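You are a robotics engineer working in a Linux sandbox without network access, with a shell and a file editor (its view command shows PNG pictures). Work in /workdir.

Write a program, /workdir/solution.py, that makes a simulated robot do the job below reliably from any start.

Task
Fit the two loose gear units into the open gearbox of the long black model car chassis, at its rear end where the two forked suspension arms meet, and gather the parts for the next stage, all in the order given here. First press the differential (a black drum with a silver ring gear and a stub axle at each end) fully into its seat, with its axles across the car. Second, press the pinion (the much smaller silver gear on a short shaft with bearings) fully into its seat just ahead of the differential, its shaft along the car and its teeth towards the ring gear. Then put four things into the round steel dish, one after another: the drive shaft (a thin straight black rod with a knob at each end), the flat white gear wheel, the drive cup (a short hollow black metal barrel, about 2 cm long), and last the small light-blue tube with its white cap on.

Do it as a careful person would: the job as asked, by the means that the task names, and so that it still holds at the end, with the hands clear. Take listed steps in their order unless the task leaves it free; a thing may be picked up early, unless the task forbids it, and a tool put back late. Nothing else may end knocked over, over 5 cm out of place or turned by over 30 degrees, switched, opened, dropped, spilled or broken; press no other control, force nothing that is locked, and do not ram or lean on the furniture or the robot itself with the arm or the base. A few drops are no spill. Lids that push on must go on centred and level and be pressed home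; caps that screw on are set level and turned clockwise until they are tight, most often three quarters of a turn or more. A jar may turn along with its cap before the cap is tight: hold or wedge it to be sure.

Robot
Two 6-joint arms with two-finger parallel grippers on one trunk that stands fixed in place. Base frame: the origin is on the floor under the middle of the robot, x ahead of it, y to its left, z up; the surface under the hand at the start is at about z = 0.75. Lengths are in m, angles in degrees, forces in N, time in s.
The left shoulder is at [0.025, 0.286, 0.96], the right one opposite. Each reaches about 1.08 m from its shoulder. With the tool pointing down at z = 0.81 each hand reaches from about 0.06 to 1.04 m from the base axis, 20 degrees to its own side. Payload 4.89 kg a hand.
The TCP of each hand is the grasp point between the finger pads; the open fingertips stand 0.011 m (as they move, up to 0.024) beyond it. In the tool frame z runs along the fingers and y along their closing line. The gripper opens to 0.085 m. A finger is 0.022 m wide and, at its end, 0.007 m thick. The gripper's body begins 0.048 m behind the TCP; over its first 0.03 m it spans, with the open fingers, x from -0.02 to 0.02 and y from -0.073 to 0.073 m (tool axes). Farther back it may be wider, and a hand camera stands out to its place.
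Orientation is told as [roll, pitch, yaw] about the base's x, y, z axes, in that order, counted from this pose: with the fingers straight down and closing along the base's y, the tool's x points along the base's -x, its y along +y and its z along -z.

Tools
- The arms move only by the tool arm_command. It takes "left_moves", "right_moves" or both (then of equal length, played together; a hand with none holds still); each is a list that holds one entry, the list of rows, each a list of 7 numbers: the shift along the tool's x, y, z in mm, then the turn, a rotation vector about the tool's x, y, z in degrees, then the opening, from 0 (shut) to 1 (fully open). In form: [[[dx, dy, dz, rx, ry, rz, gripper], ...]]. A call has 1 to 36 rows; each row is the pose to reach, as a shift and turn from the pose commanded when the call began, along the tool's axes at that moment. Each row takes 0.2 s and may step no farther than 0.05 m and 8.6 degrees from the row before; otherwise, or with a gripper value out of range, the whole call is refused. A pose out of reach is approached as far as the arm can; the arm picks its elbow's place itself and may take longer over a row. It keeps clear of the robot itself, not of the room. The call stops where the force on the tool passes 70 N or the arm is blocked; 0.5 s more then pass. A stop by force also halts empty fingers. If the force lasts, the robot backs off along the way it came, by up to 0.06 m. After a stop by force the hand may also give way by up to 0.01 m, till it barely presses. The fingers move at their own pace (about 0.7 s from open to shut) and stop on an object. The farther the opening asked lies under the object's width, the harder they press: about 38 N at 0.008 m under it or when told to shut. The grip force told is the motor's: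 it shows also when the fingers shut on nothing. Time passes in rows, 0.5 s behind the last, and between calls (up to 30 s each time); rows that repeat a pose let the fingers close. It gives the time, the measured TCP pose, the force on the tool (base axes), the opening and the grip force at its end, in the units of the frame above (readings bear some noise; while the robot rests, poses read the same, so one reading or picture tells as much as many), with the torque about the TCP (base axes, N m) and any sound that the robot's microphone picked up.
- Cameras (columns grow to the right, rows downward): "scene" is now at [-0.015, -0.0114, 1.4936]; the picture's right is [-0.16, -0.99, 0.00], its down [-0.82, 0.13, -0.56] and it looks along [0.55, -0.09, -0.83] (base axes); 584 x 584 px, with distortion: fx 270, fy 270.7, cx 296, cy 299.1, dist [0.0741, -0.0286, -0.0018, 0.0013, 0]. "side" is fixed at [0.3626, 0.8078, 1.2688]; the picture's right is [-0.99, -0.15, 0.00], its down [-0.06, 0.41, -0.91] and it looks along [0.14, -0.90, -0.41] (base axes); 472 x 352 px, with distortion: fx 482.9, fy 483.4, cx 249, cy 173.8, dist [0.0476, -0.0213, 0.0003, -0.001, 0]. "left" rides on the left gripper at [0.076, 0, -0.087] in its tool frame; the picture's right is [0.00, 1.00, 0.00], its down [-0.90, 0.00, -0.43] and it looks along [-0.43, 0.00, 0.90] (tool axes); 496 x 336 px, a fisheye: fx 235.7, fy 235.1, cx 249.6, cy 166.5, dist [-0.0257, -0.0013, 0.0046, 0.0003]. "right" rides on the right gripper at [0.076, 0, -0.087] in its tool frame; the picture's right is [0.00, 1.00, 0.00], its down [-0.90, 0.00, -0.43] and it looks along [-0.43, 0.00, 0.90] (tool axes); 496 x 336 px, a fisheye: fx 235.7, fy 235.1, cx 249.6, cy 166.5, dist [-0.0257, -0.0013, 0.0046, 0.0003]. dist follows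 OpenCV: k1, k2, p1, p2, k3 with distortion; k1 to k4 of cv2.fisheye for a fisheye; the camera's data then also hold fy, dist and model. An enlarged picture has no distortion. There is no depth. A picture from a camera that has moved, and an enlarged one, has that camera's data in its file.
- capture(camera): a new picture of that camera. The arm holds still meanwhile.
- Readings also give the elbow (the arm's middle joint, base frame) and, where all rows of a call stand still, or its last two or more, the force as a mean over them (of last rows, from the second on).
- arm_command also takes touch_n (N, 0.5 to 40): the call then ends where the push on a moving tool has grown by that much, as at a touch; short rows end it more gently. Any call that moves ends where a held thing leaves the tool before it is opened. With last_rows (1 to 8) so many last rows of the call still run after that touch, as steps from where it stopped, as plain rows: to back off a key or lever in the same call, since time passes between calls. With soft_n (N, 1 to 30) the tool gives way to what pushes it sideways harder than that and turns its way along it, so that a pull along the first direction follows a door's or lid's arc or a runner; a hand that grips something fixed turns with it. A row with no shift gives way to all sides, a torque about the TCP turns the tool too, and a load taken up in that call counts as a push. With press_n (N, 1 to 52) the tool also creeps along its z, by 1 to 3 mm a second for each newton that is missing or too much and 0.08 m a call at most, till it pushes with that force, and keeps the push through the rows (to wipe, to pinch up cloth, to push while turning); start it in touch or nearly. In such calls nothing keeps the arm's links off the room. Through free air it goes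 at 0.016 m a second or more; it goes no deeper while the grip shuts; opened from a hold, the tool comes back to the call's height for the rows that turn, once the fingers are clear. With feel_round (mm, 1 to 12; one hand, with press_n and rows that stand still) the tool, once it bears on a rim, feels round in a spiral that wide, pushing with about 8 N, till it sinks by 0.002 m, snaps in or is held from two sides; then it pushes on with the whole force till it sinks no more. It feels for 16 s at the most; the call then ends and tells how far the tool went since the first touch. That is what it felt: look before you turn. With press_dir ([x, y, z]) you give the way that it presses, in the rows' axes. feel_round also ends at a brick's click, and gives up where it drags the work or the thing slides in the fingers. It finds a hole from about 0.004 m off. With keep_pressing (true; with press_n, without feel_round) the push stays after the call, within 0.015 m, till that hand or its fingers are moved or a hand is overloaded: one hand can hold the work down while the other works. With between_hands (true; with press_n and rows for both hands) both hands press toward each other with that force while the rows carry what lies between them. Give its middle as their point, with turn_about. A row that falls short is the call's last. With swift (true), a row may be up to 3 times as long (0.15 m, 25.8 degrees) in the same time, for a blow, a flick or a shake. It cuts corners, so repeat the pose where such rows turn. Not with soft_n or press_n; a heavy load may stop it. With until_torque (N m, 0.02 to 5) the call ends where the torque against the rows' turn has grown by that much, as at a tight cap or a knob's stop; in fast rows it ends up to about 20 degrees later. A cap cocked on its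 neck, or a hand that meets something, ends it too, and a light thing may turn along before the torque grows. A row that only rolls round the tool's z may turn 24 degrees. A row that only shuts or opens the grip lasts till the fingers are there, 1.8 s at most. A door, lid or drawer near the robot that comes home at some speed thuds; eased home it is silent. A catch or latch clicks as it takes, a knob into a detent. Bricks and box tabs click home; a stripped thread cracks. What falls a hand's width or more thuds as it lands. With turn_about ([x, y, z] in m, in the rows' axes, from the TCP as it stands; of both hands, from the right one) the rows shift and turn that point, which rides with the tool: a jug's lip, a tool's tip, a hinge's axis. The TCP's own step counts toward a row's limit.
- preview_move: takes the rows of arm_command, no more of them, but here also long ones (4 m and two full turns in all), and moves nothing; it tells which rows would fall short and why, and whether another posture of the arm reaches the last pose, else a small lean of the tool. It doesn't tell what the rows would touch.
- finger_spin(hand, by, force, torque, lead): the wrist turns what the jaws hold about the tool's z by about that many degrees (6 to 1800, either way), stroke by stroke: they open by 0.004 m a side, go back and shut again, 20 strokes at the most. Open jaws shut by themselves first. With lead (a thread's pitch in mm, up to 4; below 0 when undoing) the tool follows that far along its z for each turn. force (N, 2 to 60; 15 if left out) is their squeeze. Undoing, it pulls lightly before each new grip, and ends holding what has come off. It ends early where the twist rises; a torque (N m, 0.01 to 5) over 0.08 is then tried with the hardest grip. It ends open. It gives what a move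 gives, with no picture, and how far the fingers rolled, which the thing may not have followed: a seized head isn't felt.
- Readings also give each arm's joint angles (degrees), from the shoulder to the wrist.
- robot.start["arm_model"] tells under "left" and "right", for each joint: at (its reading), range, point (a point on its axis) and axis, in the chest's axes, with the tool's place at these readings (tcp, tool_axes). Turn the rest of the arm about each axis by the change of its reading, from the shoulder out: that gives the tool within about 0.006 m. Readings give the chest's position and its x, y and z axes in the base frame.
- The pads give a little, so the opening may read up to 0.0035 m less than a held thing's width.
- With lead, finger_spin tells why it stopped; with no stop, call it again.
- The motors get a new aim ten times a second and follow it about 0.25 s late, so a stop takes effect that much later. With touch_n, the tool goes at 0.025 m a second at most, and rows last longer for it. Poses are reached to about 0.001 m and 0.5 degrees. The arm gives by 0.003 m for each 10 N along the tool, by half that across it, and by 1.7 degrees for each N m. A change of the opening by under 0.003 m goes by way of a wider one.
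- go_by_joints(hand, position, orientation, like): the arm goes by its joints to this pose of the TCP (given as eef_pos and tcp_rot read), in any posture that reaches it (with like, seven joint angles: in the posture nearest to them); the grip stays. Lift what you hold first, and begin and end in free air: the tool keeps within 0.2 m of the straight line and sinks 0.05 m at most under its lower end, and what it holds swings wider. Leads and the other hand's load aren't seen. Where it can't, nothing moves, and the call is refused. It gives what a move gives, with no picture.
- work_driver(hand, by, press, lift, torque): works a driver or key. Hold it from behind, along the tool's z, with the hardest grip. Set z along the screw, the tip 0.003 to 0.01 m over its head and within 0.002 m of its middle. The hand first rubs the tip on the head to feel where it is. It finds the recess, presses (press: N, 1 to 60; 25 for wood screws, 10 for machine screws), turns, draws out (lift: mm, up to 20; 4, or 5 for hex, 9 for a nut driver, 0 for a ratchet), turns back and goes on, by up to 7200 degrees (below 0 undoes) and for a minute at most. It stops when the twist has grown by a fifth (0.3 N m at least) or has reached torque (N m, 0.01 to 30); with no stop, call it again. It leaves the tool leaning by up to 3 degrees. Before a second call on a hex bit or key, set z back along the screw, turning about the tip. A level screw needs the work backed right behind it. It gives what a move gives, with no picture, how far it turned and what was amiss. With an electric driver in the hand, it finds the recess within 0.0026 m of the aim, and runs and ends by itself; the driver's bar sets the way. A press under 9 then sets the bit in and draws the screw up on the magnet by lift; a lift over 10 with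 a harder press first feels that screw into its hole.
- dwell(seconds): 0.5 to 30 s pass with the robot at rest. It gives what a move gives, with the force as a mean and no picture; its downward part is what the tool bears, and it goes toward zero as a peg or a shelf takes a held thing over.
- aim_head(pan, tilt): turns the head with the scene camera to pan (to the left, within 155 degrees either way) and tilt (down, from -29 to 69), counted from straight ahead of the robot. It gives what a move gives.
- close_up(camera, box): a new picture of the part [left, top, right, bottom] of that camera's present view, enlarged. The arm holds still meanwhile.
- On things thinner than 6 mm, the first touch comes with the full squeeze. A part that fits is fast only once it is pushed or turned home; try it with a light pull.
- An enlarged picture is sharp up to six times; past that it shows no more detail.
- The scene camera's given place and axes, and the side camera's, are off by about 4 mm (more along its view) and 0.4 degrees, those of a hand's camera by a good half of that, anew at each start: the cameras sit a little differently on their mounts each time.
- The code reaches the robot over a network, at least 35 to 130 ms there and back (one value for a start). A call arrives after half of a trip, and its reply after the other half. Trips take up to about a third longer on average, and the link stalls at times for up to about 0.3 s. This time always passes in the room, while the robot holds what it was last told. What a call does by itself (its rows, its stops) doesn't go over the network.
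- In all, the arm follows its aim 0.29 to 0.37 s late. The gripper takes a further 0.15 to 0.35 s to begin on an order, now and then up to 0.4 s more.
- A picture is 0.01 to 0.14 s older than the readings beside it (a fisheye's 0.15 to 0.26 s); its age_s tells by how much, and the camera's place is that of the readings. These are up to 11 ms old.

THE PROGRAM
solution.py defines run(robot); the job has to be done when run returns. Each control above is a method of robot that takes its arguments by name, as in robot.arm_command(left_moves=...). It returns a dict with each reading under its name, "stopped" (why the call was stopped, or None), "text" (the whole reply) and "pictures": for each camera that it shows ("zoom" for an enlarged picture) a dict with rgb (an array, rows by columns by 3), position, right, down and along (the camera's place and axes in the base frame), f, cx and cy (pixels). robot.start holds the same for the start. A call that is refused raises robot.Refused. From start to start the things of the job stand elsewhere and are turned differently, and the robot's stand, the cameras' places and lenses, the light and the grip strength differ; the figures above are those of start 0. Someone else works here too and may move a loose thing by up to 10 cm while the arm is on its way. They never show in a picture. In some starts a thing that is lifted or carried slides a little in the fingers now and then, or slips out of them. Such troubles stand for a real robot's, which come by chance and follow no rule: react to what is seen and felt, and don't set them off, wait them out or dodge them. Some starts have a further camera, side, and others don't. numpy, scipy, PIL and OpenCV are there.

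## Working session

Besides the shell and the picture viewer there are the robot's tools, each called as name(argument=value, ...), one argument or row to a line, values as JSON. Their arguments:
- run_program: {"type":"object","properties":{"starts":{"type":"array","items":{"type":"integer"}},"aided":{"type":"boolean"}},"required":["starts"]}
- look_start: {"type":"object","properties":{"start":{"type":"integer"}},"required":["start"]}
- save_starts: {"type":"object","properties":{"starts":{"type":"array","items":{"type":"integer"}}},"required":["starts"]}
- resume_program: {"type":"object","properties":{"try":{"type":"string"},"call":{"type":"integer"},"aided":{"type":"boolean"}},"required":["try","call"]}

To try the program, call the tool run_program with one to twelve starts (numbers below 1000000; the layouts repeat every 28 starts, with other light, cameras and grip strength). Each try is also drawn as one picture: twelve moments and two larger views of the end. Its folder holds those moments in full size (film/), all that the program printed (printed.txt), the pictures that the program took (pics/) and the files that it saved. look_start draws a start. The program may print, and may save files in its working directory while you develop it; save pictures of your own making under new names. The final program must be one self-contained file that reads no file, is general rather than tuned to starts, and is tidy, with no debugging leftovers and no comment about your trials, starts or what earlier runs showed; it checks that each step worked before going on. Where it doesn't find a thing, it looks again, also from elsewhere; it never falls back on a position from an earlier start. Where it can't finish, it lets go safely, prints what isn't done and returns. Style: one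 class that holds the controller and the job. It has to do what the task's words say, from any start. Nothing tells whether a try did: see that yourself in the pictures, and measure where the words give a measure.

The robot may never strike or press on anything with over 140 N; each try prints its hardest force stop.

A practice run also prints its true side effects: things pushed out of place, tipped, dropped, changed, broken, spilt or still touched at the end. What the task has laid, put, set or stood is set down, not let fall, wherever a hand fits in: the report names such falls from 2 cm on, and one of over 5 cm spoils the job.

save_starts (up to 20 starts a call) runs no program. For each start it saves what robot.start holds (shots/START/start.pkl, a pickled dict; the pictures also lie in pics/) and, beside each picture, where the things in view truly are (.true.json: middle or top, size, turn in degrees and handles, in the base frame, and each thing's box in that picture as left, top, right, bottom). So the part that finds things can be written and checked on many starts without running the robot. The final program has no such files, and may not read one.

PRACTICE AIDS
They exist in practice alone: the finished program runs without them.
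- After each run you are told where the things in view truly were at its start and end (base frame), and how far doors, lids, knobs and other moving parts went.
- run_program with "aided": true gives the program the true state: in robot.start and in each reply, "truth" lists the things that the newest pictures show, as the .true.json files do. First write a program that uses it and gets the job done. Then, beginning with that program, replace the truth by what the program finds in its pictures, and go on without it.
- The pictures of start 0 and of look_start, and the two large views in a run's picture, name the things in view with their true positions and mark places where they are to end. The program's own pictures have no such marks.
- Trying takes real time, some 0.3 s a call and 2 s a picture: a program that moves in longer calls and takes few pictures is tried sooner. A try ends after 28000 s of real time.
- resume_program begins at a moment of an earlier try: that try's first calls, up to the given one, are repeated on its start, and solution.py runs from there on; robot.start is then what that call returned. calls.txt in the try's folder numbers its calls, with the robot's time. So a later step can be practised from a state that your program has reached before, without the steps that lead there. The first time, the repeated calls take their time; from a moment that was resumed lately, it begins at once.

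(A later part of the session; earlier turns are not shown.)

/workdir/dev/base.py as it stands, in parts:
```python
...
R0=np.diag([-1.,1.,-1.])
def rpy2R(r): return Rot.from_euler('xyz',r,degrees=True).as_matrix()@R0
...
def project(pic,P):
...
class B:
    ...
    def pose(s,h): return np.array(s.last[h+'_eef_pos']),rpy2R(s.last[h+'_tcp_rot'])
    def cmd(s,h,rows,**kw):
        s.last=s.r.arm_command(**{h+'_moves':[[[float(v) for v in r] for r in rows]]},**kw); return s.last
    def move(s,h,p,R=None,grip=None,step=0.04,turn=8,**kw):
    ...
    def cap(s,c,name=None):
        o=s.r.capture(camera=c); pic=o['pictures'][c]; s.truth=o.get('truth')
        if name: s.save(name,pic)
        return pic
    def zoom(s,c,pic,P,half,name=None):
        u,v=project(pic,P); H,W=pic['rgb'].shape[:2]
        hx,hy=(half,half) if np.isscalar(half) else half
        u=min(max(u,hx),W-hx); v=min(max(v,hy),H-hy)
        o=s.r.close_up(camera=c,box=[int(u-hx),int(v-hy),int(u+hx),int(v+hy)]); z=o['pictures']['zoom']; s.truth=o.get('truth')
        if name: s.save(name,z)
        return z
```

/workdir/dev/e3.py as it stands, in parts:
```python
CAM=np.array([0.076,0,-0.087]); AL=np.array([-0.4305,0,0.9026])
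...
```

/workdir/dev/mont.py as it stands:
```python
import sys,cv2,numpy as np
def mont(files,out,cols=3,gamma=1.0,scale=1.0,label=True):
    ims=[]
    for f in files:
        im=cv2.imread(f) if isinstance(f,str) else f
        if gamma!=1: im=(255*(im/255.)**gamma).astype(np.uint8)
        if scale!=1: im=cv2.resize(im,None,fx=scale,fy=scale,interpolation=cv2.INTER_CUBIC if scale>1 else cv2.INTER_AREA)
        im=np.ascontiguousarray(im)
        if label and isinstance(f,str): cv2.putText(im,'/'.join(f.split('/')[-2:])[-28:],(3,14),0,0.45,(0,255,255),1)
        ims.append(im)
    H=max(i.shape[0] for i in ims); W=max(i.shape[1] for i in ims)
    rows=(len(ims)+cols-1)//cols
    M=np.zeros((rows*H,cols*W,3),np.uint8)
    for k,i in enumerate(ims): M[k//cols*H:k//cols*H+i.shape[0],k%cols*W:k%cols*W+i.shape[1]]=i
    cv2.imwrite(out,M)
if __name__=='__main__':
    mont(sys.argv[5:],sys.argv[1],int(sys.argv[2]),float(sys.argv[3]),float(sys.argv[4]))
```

```bash
cd /workdir; cat > dev/ba2.py <<'E'
import sys; sys.path.insert(0,'dev')
from base import *
import glob
from scipy.optimize import least_squares
from scipy import ndimage as ni
np.set_printoptions(precision=3,suppress=True,linewidth=200)
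a=np.arctan2(0.4305,0.9026)
RC=np.array([[0,1,0],[-np.cos(a),0,-np.sin(a)],[-np.sin(a),0,np.cos(a)]]).T
A=[];bb=[];b2=[]
for f in glob.glob('runs/00[45]_start0/*z.pkl'):
    d=pickle.load(open(f,'rb')); p=d['pic']; R=rpy2R(d['read']['right_tcp_rot']); t=np.array(d['read']['right_eef_pos'])
    A.append(np.hstack([np.eye(3),R])); bb.append(p['position']-t)
    Rc=np.array([p['right'],p['down'],p['along']]).T
    b2.append(Rot.from_matrix(Rc@(R@RC).T).as_rotvec())
A=np.vstack(A); bb=np.concatenate(bb); b2=np.concatenate(b2)
x=np.linalg.lstsq(A,bb,rcond=None)[0]; TB=x[:3]; CAM=x[3:]
if __name__=='__main__': print('bias, nominal',x*1000,(A@x-bb).std()*1000)
x=np.linalg.lstsq(A,b2,rcond=None)[0]; RB=Rot.from_rotvec(x[:3]).as_matrix()
if __name__=='__main__': print('rot bias, nominal',np.degrees(x),np.degrees((A@x-b2).std()))
def cam(d,m):
    p=dict(d['pic'])
    Rc=np.array([p['right'],p['down'],p['along']]).T
    R=RB.T@Rc@RC.T; t=p['position']-TB-R@CAM
    Rc=R@Rot.from_rotvec(m[3:6]).as_matrix()@RC
    p.update(position=t+R@(CAM+m[:3]),right=Rc[:,0],down=Rc[:,1],along=Rc[:,2],tR=R,tp=t)
    return p
def ortho(p,c,half,res,yaw=0):
    n=int(half/res); g=np.arange(-n,n+1)*res; X,Y=np.meshgrid(g,g,indexing='ij'); cs,sn=np.cos(yaw),np.sin(yaw)
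    P=np.stack([c[0]+cs*X-sn*Y,c[1]+sn*X+cs*Y,c[2]+0*X],-1); uv=project(p,P).astype(np.float32)
    return cv2.remap(p['rgb'].astype(np.float32),uv[...,0],uv[...,1],cv2.INTER_LINEAR),P
def hole(p,c):
    c=np.array(c)
    for it in range(4):
        im,P=ortho(p,c,0.004,0.00005); g=im.mean(2); d=np.linalg.norm(P-c,axis=-1)
        ring=np.median(g[(d>0.002)&(d<0.0028)])
        w=np.clip((ring*0.85-g)/(ring*0.25),0,1)*(d<(0.0028 if it<1 else 0.0022))
        c=(P*w[...,None]).sum((0,1))/w.sum()
    return project(p,c),np.sqrt(w.sum()/np.pi)*0.05
M=np.r_[np.array([1.94,-.17,-2.67])/1000,np.radians([.217,.079,-.04])]
PTS=np.array([[871.5223,-58.0434,781.9657],[866.9925,-14.3823,781.9223],[914.2565,-57.5361,781.8789],[917.695,-13.7313,781.8653]])/1000
for it in range(2):
    V=[]
    for f in sorted(glob.glob('runs/00[45]_start0/g*z.pkl')):
        d=pickle.load(open(f,'rb')); p=cam(d,M); o=[hole(p,c) for c in PTS]
        uv=np.array([q[0] for q in o]); rr=np.array([q[1] for q in o]); ok=(abs(rr-1.45)<0.25)
        V.append((d,np.nan_to_num(uv),ok))
        if __name__=='__main__' and it: print(f,rr,(uv-project(p,PTS)).ravel())
    def res(x): return np.concatenate([(project(cam(d,x),x[6:].reshape(4,3))-uv)[ok].ravel() for d,uv,ok in V])
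    r=least_squares(res,np.r_[M,PTS.ravel()],x_scale=0.001,loss='soft_l1'); M=r.x[:6]; PTS=r.x[6:].reshape(4,3)
    if __name__=='__main__':
        print(r.fun.std(),M[:3]*1000,np.degrees(M[3:6])); print(PTS*1000)
        print('sd',np.sqrt(np.diag(np.linalg.inv(r.jac.T@r.jac)))*r.fun.std()*1000)
def load(n): return cam(pickle.load(open(n+'.pkl','rb')),M)
def tri(o):
    f=lambda P: np.concatenate([project(load(n),P)-np.array(uv) for n,uv in o])
    r=least_squares(f,[.8,0,.76],x_scale=.001); return r.x,r.fun.std()
E
python3 dev/ba2.py; R=runs/005_start0;  python3 dev/mont.py v/a.png 3 0.5 1 $R/g12z.png $R/g13z.png $R/g15z.png $R/f100z.png $R/f30z.png $R/f0z.png $R/s100.png $R/s30.png $R/s0.png
```

```text
bias, nominal [  0.747   0.674  -0.949  75.669   0.014 -87.042] 0.15528538892246765
rot bias, nominal [-0.062 -0.011  0.014  0.     0.019  0.005] 0.02799143347752467
0.5400864809231573 [ 2.683 -0.183 -3.377] [ 0.222 -0.024 -0.004]
[[871.452 -58.181 781.728]
 [866.903 -14.21  781.714]
 [914.481 -57.649 781.711]
 [917.931 -13.557 781.734]]
sd [0.081 0.084 0.105 0.494 0.497 0.399 0.034 0.031 0.081 0.034 0.031 0.081 0.038 0.033 0.086 0.038 0.033 0.088]
runs/004_start0/g0z.pkl [1.567 1.589 1.559 1.531] [-0.338 -0.882 -0.209 -0.731 -0.341 -0.639 -0.255 -0.508]
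runs/004_start0/g1z.pkl [1.551 1.54  1.532 1.537] [ 0.866  0.114  0.54  -0.053  0.269 -0.297  0.318 -0.239]
runs/004_start0/g2z.pkl [1.586 1.529 1.548 1.521] [-0.233  0.534 -0.139  0.566 -0.144  0.207  0.204  0.503]
runs/004_start0/g3z.pkl [1.664 1.7   1.631 1.637] [-0.913  0.477 -0.783  0.323 -0.969  0.523 -0.967  0.239]
runs/004_start0/g4z.pkl [1.555 1.558 1.525 1.472] [-0.179  0.731 -0.228  0.755 -0.166  0.676 -0.339  0.69 ]
runs/004_start0/g5z.pkl [1.569 1.564 1.56  1.594] [-0.334  0.661 -0.219  0.73  -0.218  0.74  -0.164  0.451]
runs/004_start0/g6z.pkl [1.726 1.736 1.674 1.69 ] [-1.176  0.265 -1.056  0.296 -1.043  0.431 -1.036  0.188]
runs/004_start0/g7z.pkl [1.63  1.685 1.656 1.631] [ 0.072 -0.684  0.548 -0.638  0.391 -0.364  0.889 -0.28 ]
runs/004_start0/g8z.pkl [1.718 1.715 1.722 1.691] [ 0.053  0.886 -0.587  0.902  0.129  0.355 -0.529  0.318]
runs/005_start0/g0z.pkl [1.551 1.582 1.534 1.541] [0.932 0.82  0.802 0.915 0.772 0.632 0.522 0.728]
runs/005_start0/g10z.pkl [1.67  1.7   1.609 1.64 ] [ 0.219  0.216 -0.205  0.203  0.381  0.07   0.121  0.   ]
runs/005_start0/g11z.pkl [1.692 1.709 1.655 1.62 ] [-0.807 -0.407 -0.723 -0.445 -0.653 -0.383 -0.343 -0.146]
runs/005_start0/g12z.pkl [1.713 1.685 1.623 1.607] [-0.343 -0.471  0.065 -0.622 -0.003 -0.573  0.214 -0.762]
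runs/005_start0/g13z.pkl [1.661 1.635 1.661 1.663] [-2.008  0.101 -2.166  0.07  -1.513  0.064 -1.812 -0.056]
runs/005_start0/g14z.pkl [1.569 1.626 1.518 1.558] [ 0.054 -0.394 -0.027 -0.295 -0.093 -0.34  -0.084 -0.275]
runs/005_start0/g15z.pkl [1.682 1.692 1.628 1.637] [0.292 0.429 0.373 0.291 0.439 0.647 0.424 0.233]
runs/005_start0/g1z.pkl [1.587 1.563 1.539 1.533] [-0.065 -0.443 -0.12  -0.331 -0.015 -0.362  0.079 -0.283]
runs/005_start0/g2z.pkl [1.557 1.542 1.481 1.489] [ 0.863 -0.635  0.631 -0.509  0.607 -0.595  0.202 -0.692]
runs/005_start0/g3z.pkl [1.563 1.585 1.538 1.554] [-0.214  0.105 -0.007  0.178 -0.015  0.217  0.081  0.207]
runs/005_start0/g4z.pkl [1.586 1.573 1.516 1.566] [-0.58  -0.202 -0.603 -0.271 -0.329  0.143 -0.465  0.107]
runs/005_start0/g5z.pkl [1.506 1.547 1.51  1.547] [ 0.269 -0.061  0.021 -0.231  0.031 -0.333  0.305 -0.241]
runs/005_start0/g6z.pkl [1.528 1.566 1.54  1.559] [0.027 0.074 0.387 0.148 0.201 0.134 0.258 0.351]
runs/005_start0/g7z.pkl [1.615 1.597 1.574 1.54 ] [ 1.16  -0.308  1.02  -0.271  1.34  -0.318  1.055 -0.318]
runs/005_start0/g8z.pkl [1.628 1.629 1.592 1.563] [ 0.24  -0.004  0.164  0.075  0.228  0.034  0.121  0.015]
runs/005_start0/g9z.pkl [1.709 1.707 1.648 1.619] [ 0.406  0.039  0.114 -0.008  0.526 -0.052  0.438  0.046]
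0.5470647946609231 [ 2.679 -0.166 -3.394] [ 0.229 -0.022 -0.002]
[[871.436 -58.173 781.765]
 [866.912 -14.221 781.703]
 [914.48  -57.654 781.72 ]
 [917.93  -13.56  781.742]]
sd [0.085 0.087 0.108 0.513 0.512 0.42  0.038 0.033 0.087 0.039 0.035 0.083 0.039 0.034 0.088 0.039 0.034 0.09 ]
```

View /workdir/v/a.png

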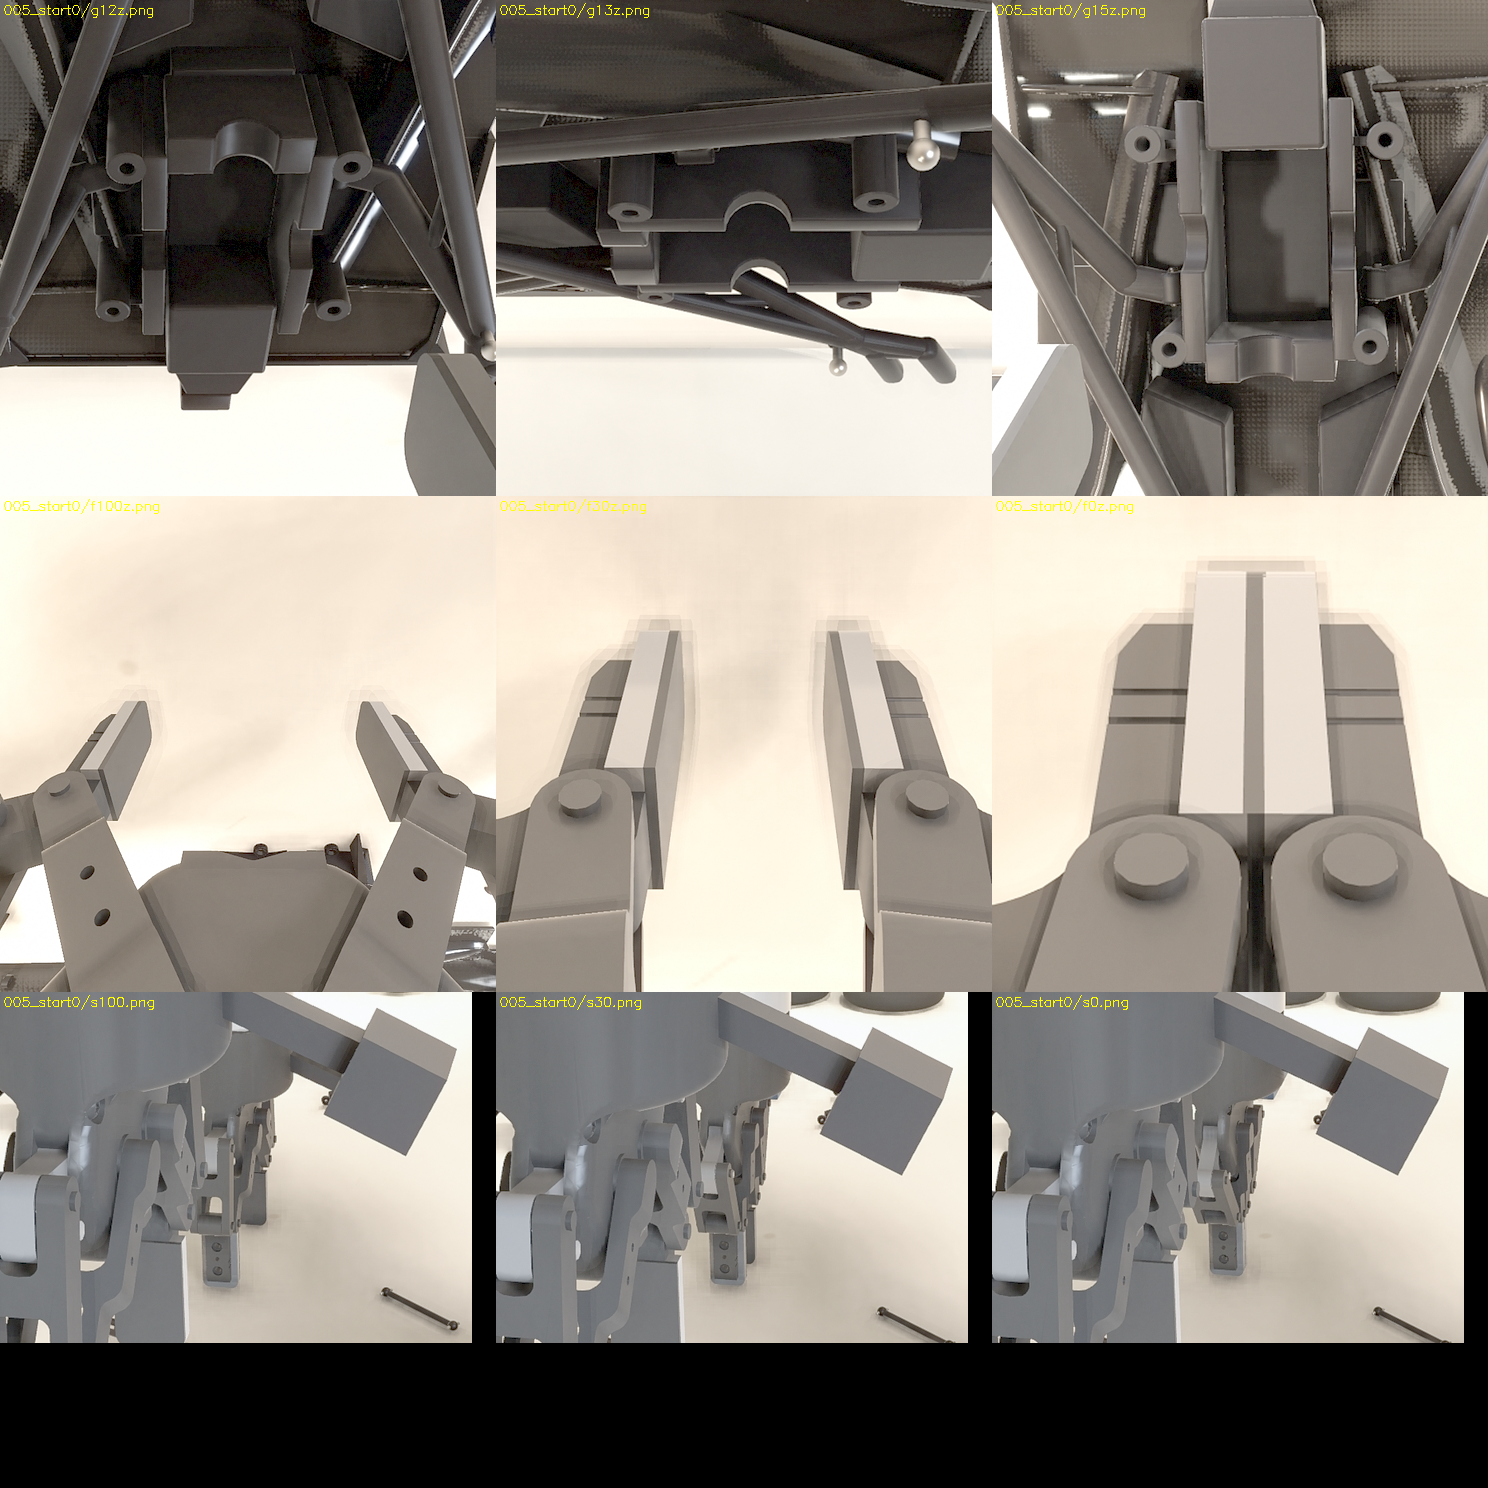

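```bash
cd /workdir; cat > dev/meas.py <<'E'
from ba2 import *
from mont import mont
yaw=np.radians(0.72)
F=(PTS[0]+PTS[2])/2; Rr=(PTS[1]+PTS[3])/2; C=(F+Rr)/2; print(F,Rr,C)
def grid(im,half,res,step=0.005):
    im=np.ascontiguousarray(im); n=int(half/res)
    for k in range(-int(half/step),int(half/step)+1):
        u=int(round(n+k*step/res))
        for j in range(-int(half/step),int(half/step)+1):
            v=int(round(n+j*step/res)); cv2.circle(im,(u,v),1,(0,0,255),-1)
        cv2.putText(im,str(int(round(k*step*1000))),(u-8,12),0,0.4,(0,200,255),1); cv2.putText(im,str(int(round(k*step*1000))),(2,u+4),0,0.4,(0,200,255),1)
    return im
if __name__=='__main__':
    ims=[];E=[]
    for f in sorted(glob.glob('runs/00[45]_start0/g*z.pkl')):
        im,_=ortho(load(f[:-4]),C,0.06,0.0001,yaw); g=np.log(cv2.GaussianBlur(im.mean(2),(0,0),1)+3); ims.append(g)
        E.append(np.hypot(*np.gradient(g)))
    m=np.median(ims,0); e=np.percentile(E,40,0)
    out=np.clip((m-2)/2.3*255,0,255); out=np.dstack([out,np.clip(out+e*2500,0,255),out]).astype(np.uint8)
    cv2.imwrite('v/a.png',grid(out,0.06,0.0001))
E
cd /workdir; PYTHONPATH=dev python3 dev/meas.py
```

```text
Traceback (most recent call last):
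  File "/workdir/dev/meas.py", line 1, in <module>
    from ba2 import *
  File "/workdir/dev/ba2.py", line 2, in <module>
    from base import *
  File "/workdir/dev/base.py", line 1, in <module>
    import numpy as np, cv2, pickle, json
ModuleNotFoundError: No module named 'cv2'
```

View /workdir/v/a.png

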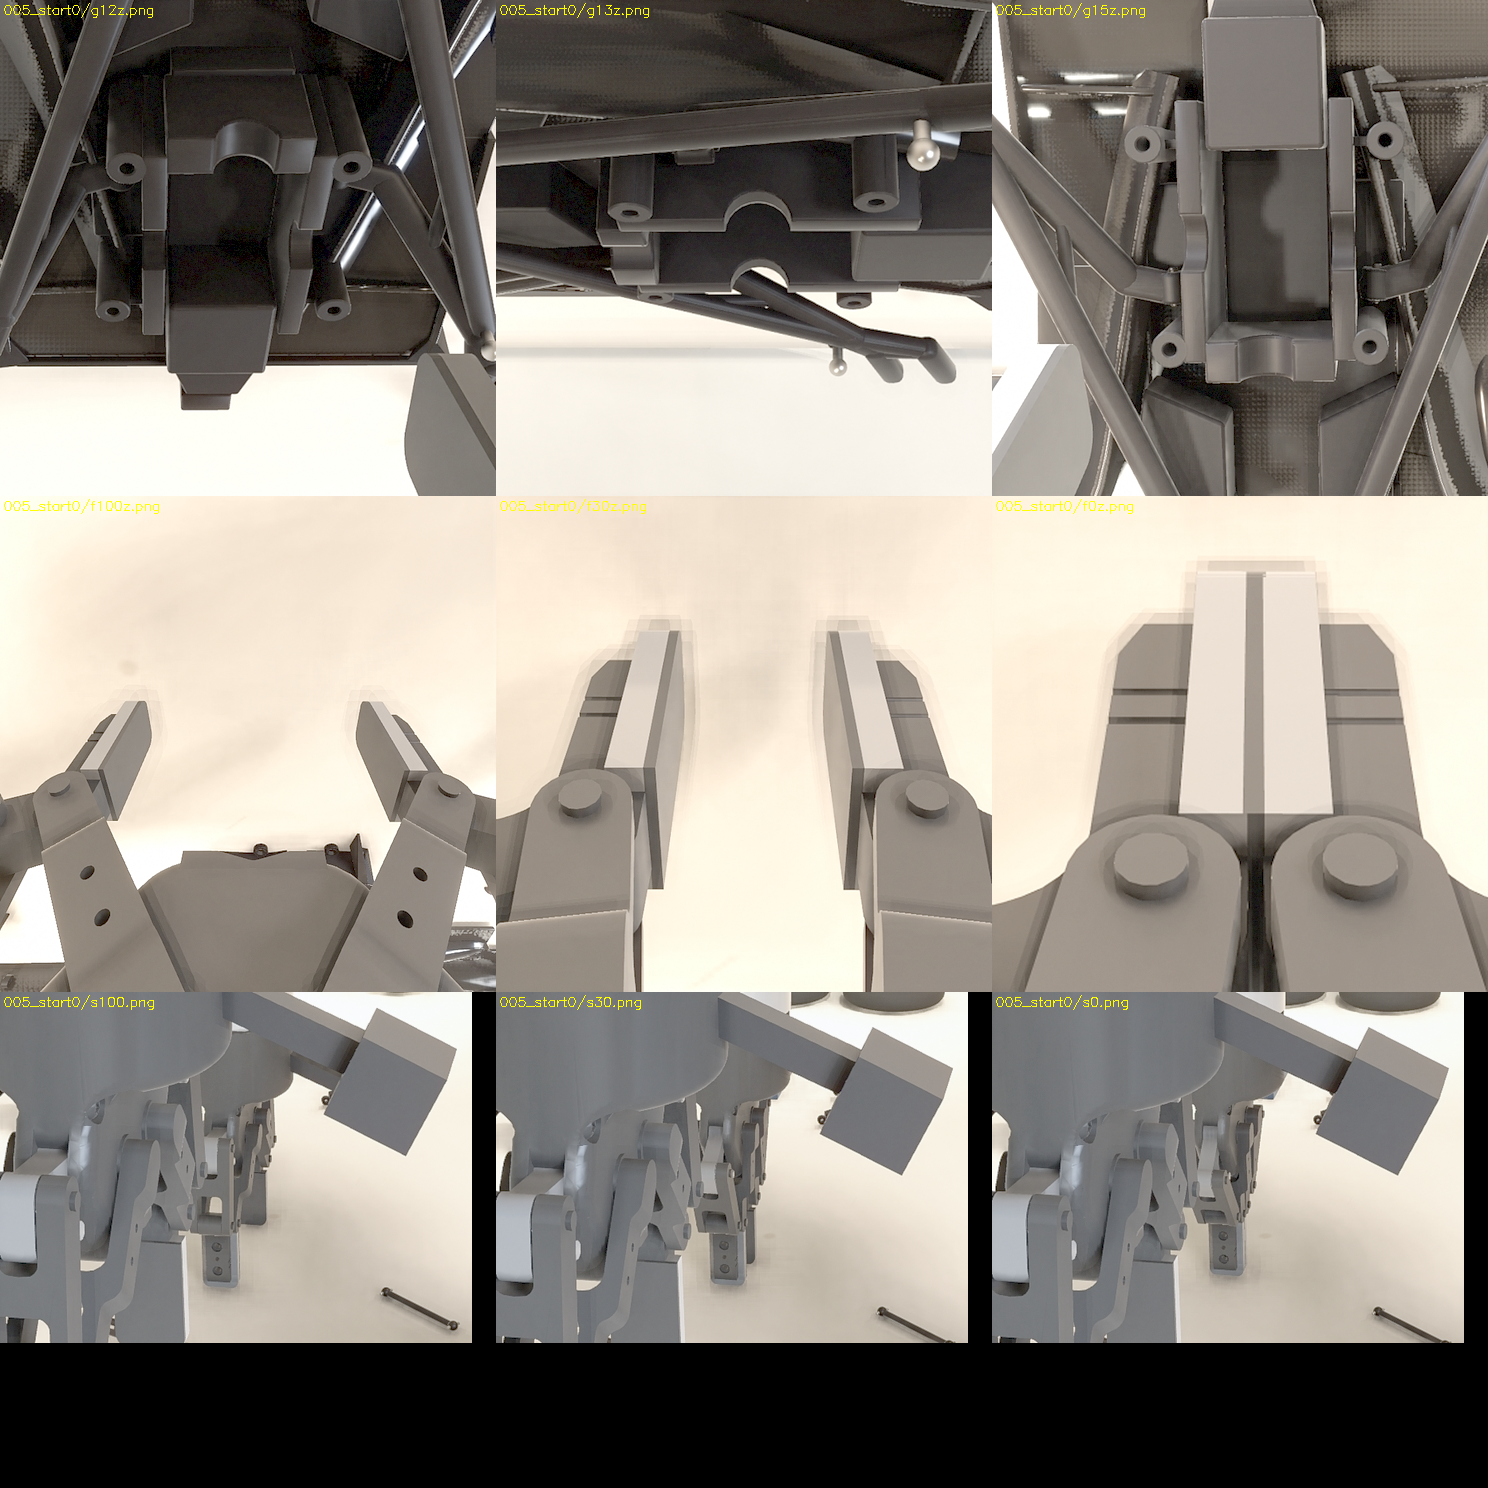

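```bash
cd /workdir; python3 dev/meas.py
```

```text
[ 0.893 -0.058  0.782] [ 0.892 -0.014  0.782] [ 0.893 -0.036  0.782]
```

View /workdir/v/a.png

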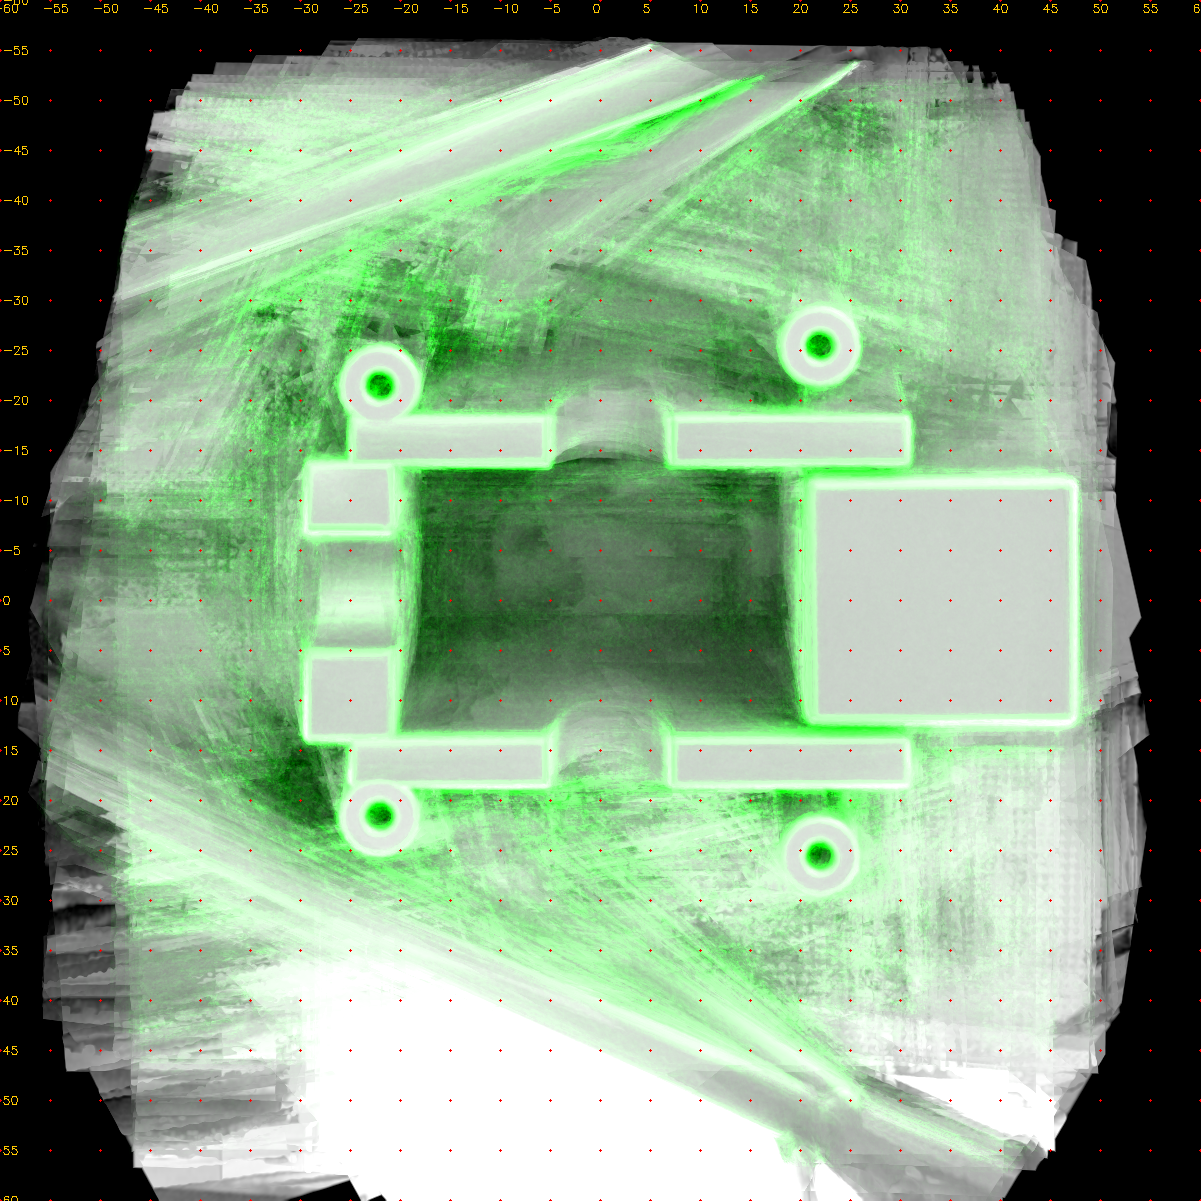

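```bash
cd /workdir; cat > dev/meas2.py <<'E'
from meas import *
def axial(p,c,ax,half,res):
    ax=np.array(ax)/np.linalg.norm(ax); v=np.cross(ax,p['position']-c); v/=np.linalg.norm(v)
    n=int(half/res); g=np.arange(-n,n+1)*res; X,Y=np.meshgrid(g,g,indexing='ij')
    uv=project(p,c+X[...,None]*v+Y[...,None]*ax).astype(np.float32)
    im=cv2.remap(p['rgb'],uv[...,0],uv[...,1],cv2.INTER_CUBIC)[...,::-1]
    return grid((255*(im/255)**0.8).astype(np.uint8),half,res)
if __name__=='__main__':
    t=np.radians(17)
    c=np.array([0.6137,-0.1,0.7642])
    a=[axial(load(f'runs/004_start0/d{i}z'),c,[np.cos(t),0,np.sin(t)],0.036,0.0001)[:560] for i in(0,4)]
    b=[axial(load(f'runs/004_start0/p{i}z'),np.array([0.6,0,0.7555]),[0,1,0],0.018,0.00005)[:560] for i in(1,5)]
    mont(a+b,'v/a.png',2)
E
python3 dev/meas2.py
```

```text
[ 0.893 -0.058  0.782] [ 0.892 -0.014  0.782] [ 0.893 -0.036  0.782]
```

View /workdir/v/a.png

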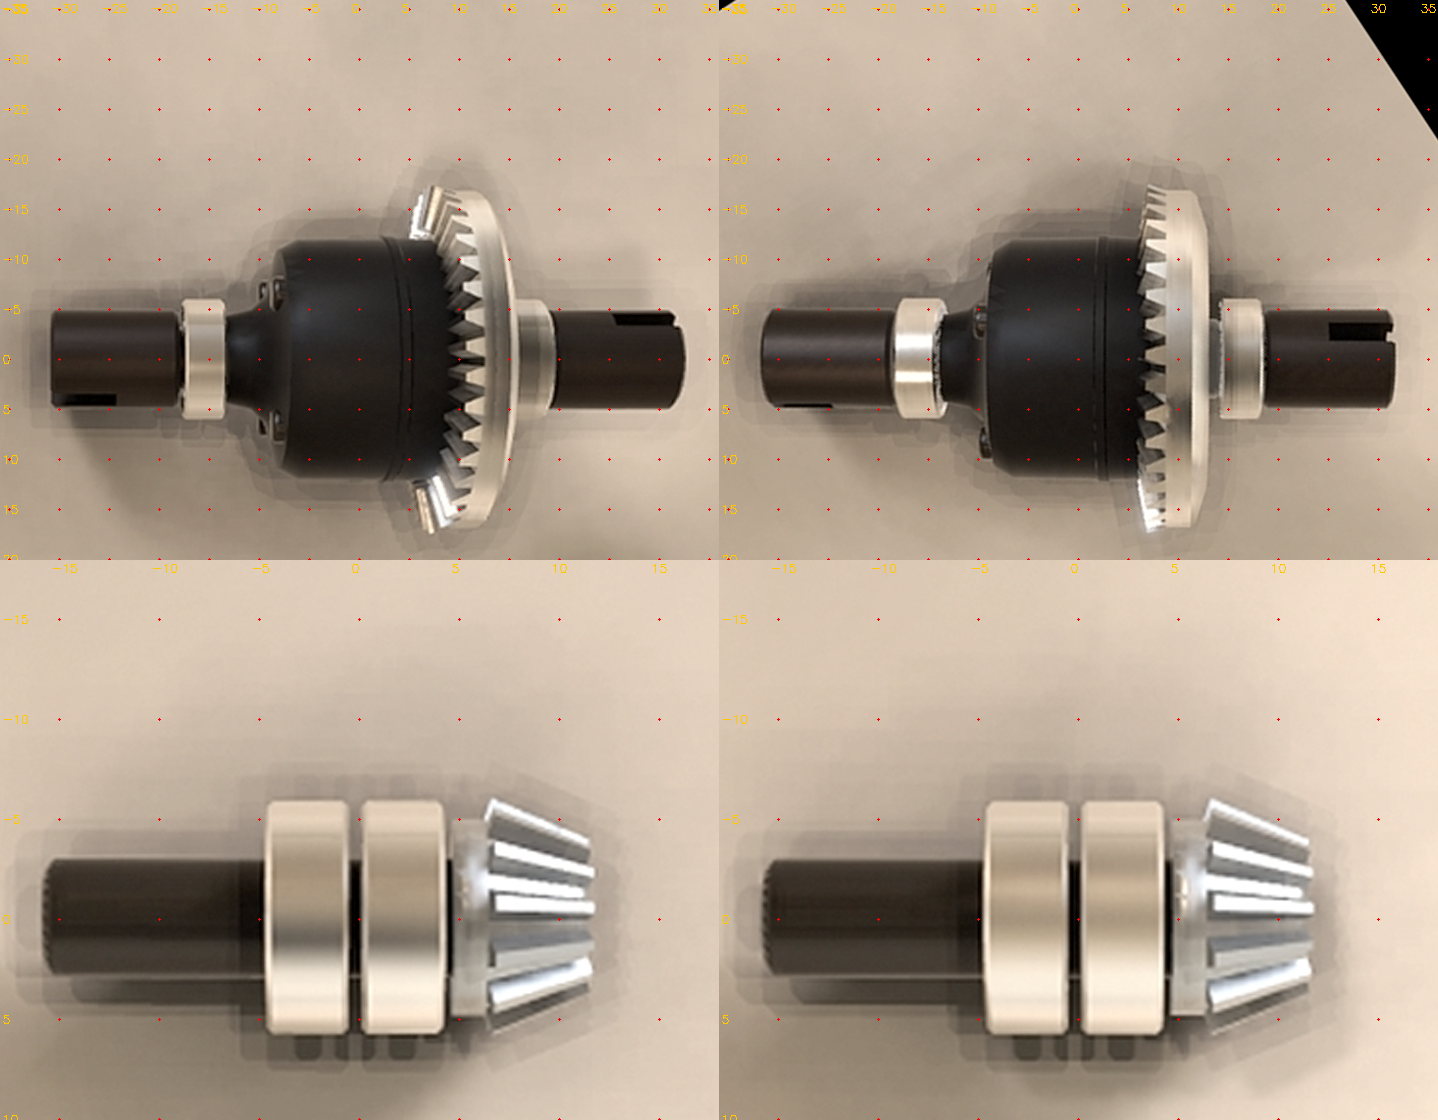

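```bash
cd /workdir; cat > dev/x.py <<'E'
np.set_printoptions(precision=4,suppress=True,linewidth=200)
def tip(w): return 0.0241-0.057+np.sqrt(0.057**2-(w/2-0.0055)**2)
def Rz(a): return Rot.from_euler('z',a,degrees=True).as_matrix()
def Ry(a): return Rot.from_euler('y',a,degrees=True).as_matrix()
def Rx(a): return Rot.from_euler('x',a,degrees=True).as_matrix()
UP=np.array([0,0,1.])
class X(B):
    h='right'
    def go(s,p,R=None,grip=None,fine=True,**kw):
        o=s.move(s.h,p,R,grip,**kw); es=[]
        for i in range(3 if fine else 0):
            q,Q=s.pose(s.h); e=np.linalg.norm(q-p); a=0 if R is None else np.degrees(Rot.from_matrix(Q.T@R).magnitude()); es.append((round(e*1000,2),round(a,2)))
            if e<0.0003 and a<0.2: break
            o=s.move(s.h,p,R)
        if 'out of reach' in o['text']: print('REACH')
        return o
    def say(s,tag):
        o=s.last;h=s.h
        extra=[l for l in o['text'].split('\n') if not l.startswith(('left_','right_','chest','head','time')) and 'joints allow' not in l]
        print(tag,o['time'],o[h+'_eef_pos'],o[h+'_tcp_rot'],'F',o.get(h+'_mean force',o[h+'_wrist_force']),'T',o[h+'_wrist_torque'],'w',o[h+'_width'],o[h+'_finger_force'],o['stopped'],extra)
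    def jaws(s,w):
        s.grip[s.h]=w/0.085; s.cmd(s.h,[[0,0,0,0,0,0,w/0.085]]*3); s.say('jaws')
    def look(s,name,P,half=60,names=('differential','crown gear','pinion in its bearings','pinion shaft','model car chassis')):
        p=s.cap(s.h); z=s.zoom(s.h,p,P,half,name)
        for t in s.truth or []:
            if t['name'] in names: print('    ',name,{k:v for k,v in t.items() if k in('name','centre','yaw','tilt','axis','pivot','now')})
    def dwell(s,t=0.5): s.last=s.r.dwell(seconds=t)
E
cat > dev/e4.py <<'E'
def run(robot):
    b=X(robot)
    RG=Rz(0.72); G=np.array([0.89269,-0.0359,0.7817])+RG@[0,0.001,0]
    b.move('left',[0.4,0.5,1.0])
    t=17; D=np.array([0.6140,-0.1,0.7643]); RD=Ry(-t)
    Rrel=R0; q=np.array([-0.0075,0,-0.003])+UP*tip(0.024)
    b.go(D+RD@(q+UP*0.04),RD@Rrel,grip=0.045/0.085)
    b.go(D+RD@q,RD@Rrel,step=0.01); b.say('at')
    b.look('a0',D)
    b.jaws(0)
    b.look('a1',D)
    b.go(D+RD@q+UP*0.05,RD@Rrel,step=0.01); b.say('up')
    b.go(G+RG@q+UP*0.03,RG@Rrel,step=0.02); b.say('over')
    b.look('a2',G+UP*0.02,80)
    for z in (0.012,0.008,0.006,0.005,0.004,0.003,0.002):
        b.go(G+RG@q+UP*z,RG@Rrel,step=0.002,fine=False); b.dwell(); b.say(f'z{z}')
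        if b.last['right_mean force'][2]>3: break
    b.look('a3',G)
    b.jaws(0.032)
    b.look('a4',G)
    b.go(G+UP*0.06,RG@R0,step=0.01)
    b.look('a5',G)
    b.jaws(0)
    b.go(G+UP*(0.024+0.024)+RG@[-0.007,0,0],RG@R0,step=0.01)
    b.go(G+UP*(0.024+0.008)+RG@[-0.007,0,0],RG@R0,step=0.001,touch_n=2,fine=False); b.say('touch')
    for i in range(14):
        b.cmd('right',[[0,0,0.7,0,0,0,0]]*3); b.say('push')
        if b.last['right_wrist_force'][2]>45: break
    b.go(G+UP*0.06,RG@R0,step=0.005); b.jaws(0.085)
    b.look('a6',G)
E
cat dev/base.py dev/x.py dev/e4.py > solution.py
```

```text
(no output)
```

run_program(
  starts=[0],
  aided=true,
)

```text
start 0: the program ran to its end; ended at 85 s after 76 calls; force stops 0; side effects: none; picture: runs/006_start0/film.png
truly, at the start (base frame, m): model car chassis middle [0.893, -0.221, 0.766], turned -179.0 degrees; drive shaft middle [0.475, -0.185, 0.753], turned -40.0 degrees; steel parts dish middle [0.486, -0.037, 0.76], turned 52.0 degrees; spur gear middle [0.379, -0.231, 0.752], turned 68.0 degrees; drive cup middle [0.804, 0.082, 0.756], turned 47.0 degrees; thread lock tube middle [0.729, 0.188, 0.756], turned 39.0 degrees; model rear wing middle [0.74, -0.45, 0.781], turned -6.0 degrees; gearbox cover middle [0.738, -0.232, 0.761], turned 176.0 degrees; wheel nut middle [0.565, -0.515, 0.78], turned -70.0 degrees; small screwdriver middle [0.635, 0.264, 0.758], turned 7.0 degrees; hub carrier middle [0.568, -0.514, 0.766], turned -70.0 degrees; white cap middle [0.71, 0.211, 0.758], turned 39.0 degrees; pinion shaft middle [0.6, 0.001, 0.756], turned to -0.0 degrees (shut 0.0, open 360.0); pinion in its bearings middle [0.6, 0.0, 0.756], turned 180.0 degrees; wheel nut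 middle [0.565, -0.56, 0.78], turned -120.0 degrees; 2 mm black hex key middle [0.7, 0.025, 0.751], turned -102.0 degrees
truly, at the end (base frame, m): model car chassis middle [0.893, -0.221, 0.766], turned -179.0 degrees; drive shaft middle [0.475, -0.185, 0.753], turned -40.0 degrees; steel parts dish middle [0.486, -0.037, 0.76], turned 52.0 degrees; spur gear middle [0.379, -0.231, 0.752], turned 68.0 degrees; drive cup middle [0.804, 0.082, 0.756], turned 47.0 degrees; thread lock tube middle [0.729, 0.188, 0.756], turned 39.0 degrees; differential middle [0.894, -0.035, 0.782], turned -180.0 degrees; crown gear middle [0.897, -0.035, 0.782], turned to -1.7 degrees (shut 0.0, open 360.0); right suspension arm middle [0.843, -0.031, 0.779], turned to -0.0 degrees (shut 0.0, open 22.0); left suspension arm middle [0.939, -0.031, 0.777], turned to -0.0 degrees (shut 0.0, open 22.0); black screw middle [0.753, -0.053, 0.752], turned 130.0 degrees; black screw middle [0.75, -0.067, 0.752], turned 176.0 degrees; black screw middle [0.75, -0.09, 0.752], turned 176.0 degrees; black screw middle [0.75, -0.115, 0.752], turned 176.0 degrees; 2 mm black hex key middle [0.7, 0.025, 0.751], turned -102.0 degrees; gearbox cover middle [0.738, -0.232, 0.761], turned 176.0 degrees
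truly, parts that move: pinion shaft turns from 0 (shut) to 360 (open) degrees: -0 at the start, -0 to -0 on the way, -0 at the end; parts scale tare button slides from 0 (shut) to 2 (open) mm: -0 at the start, -0 to -0 on the way, -0 at the end; tester switch slides from 0 (shut) to 10 (open) mm: 0 at the start, 0 to 0 on the way, 0 at the end; crown gear turns from 0 (shut) to 360 (open) degrees: -0 at the start, -2.8 to 2 on the way, -1.7 at the end; right suspension arm turns from 0 (shut) to 22 (open) degrees: -0 at the start, -0 to -0 on the way, -0 at the end; left suspension arm turns from 0 (shut) to 22 (open) degrees: -0 at the start, -0 to -0 on the way, -0 at the end
.0343, 0.8179] [0.0, 0.0, 1.0] F [0.9, 0.0, 0.3] T [-0.01, 0.01, 0.01] w 0.0 27.5 stopped in row 16 (right hand): the force on the tool changed by as much as was asked; the commanded pose now lies on the row's line, as far along as the tool got ['heard: snap', "stopped in row 16 (right hand): the force on the tool changed by as much as was asked; the commanded pose now lies on the row's line, as far along as the tool got"]
push 60.9 [0.8858, -0.0343, 0.8179] [0.0, 0.0, 1.0] F [-0.01, -0.02, 0.1] T [-0.03, -0.02, 0.0] w 0.0 30.8 None []
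push 62.2 [0.8858, -0.0342, 0.8178] [0.0, -0.1, 1.0] F [-0.23, 0.19, 2.16] T [-0.01, -0.03, -0.02] w 0.0 28.2 None []
push 63.5 [0.8858, -0.0342, 0.8178] [0.1, -0.1, 1.0] F [-0.62, -0.32, 4.33] T [0.01, -0.03, 0.0] w 0.0 27.6 None []
push 64.9 [0.8858, -0.0348, 0.8177] [0.1, -0.2, 1.0] F [-0.9, 0.25, 5.38] T [0.03, 0.0, 0.0] w 0.0 27.7 None []
push 66.2 [0.8858, -0.0348, 0.8177] [0.1, -0.2, 1.0] F [-1.01, 0.24, 5.77] T [-0.02, -0.03, 0.02] w 0.0 28.1 None []
push 67.5 [0.8862, -0.0345, 0.8177] [0.1, -0.1, 1.0] F [-2.61, 0.06, 7.49] T [0.01, 0.06, -0.02] w 0.0 28.1 None []
push 68.9 [0.8863, -0.0349, 0.8175] [0.1, -0.2, 1.0] F [-1.69, 0.54, 9.28] T [-0.01, -0.02, 0.02] w 0.0 28.0 None []
push 70.2 [0.8862, -0.0346, 0.8174] [0.1, -0.2, 1.0] F [-2.34, 0.07, 10.32] T [-0.03, 0.02, 0.01] w 0.0 28.2 None []
push 71.5 [0.8862, -0.0346, 0.8174] [0.1, -0.2, 1.0] F [-2.77, 0.33, 10.65] T [0.0, 0.01, -0.01] w 0.0 27.7 None []
push 72.8 [0.8861, -0.0349, 0.8174] [0.2, -0.3, 1.0] F [-2.36, 0.31, 12.07] T [0.0, -0.01, -0.02] w 0.0 28.1 None []
push 74.2 [0.8861, -0.0351, 0.8173] [0.2, -0.3, 1.0] F [-2.96, 0.03, 13.94] T [0.01, 0.02, 0.05] w 0.0 28.1 None []
push 75.5 [0.8861, -0.0351, 0.8173] [0.2, -0.3, 1.0] F [-2.46, -0.13, 13.84] T [0.01, 0.03, 0.01] w 0.0 28.1 None []
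push 76.8 [0.8861, -0.0343, 0.8173] [0.1, -0.3, 1.0] F [-4.11, -0.14, 15.53] T [-0.02, 0.05, 0.0] w 0.0 27.7 None []
push 78.1 [0.8862, -0.0343, 0.8173] [0.2, -0.3, 1.0] F [-3.87, -0.27, 15.65] T [-0.02, 0.03, 0.0] w 0.0 27.5 None []
jaws 85.2 [0.8923, -0.0341, 0.8418] [-0.1, 0.0, 1.1] F [0.1, 0.06, -0.03] T [0.0, 0.04, 0.01] w 0.0851 0.0 None []
     a6 {'name': 'model car chassis', 'centre': [0.893, -0.221, 0.766], 'yaw': -179.0, 'tilt': 0}
     a6 {'name': 'differential', 'centre': [0.894, -0.035, 0.782], 'yaw': -180.0, 'tilt': 0}
     a6 {'name': 'crown gear', 'centre': [0.897, -0.035, 0.782], 'axis': [-1.0, -0.01, 0.0], 'pivot': [0.894, -0.035, 0.782], 'now': -1.7}
```

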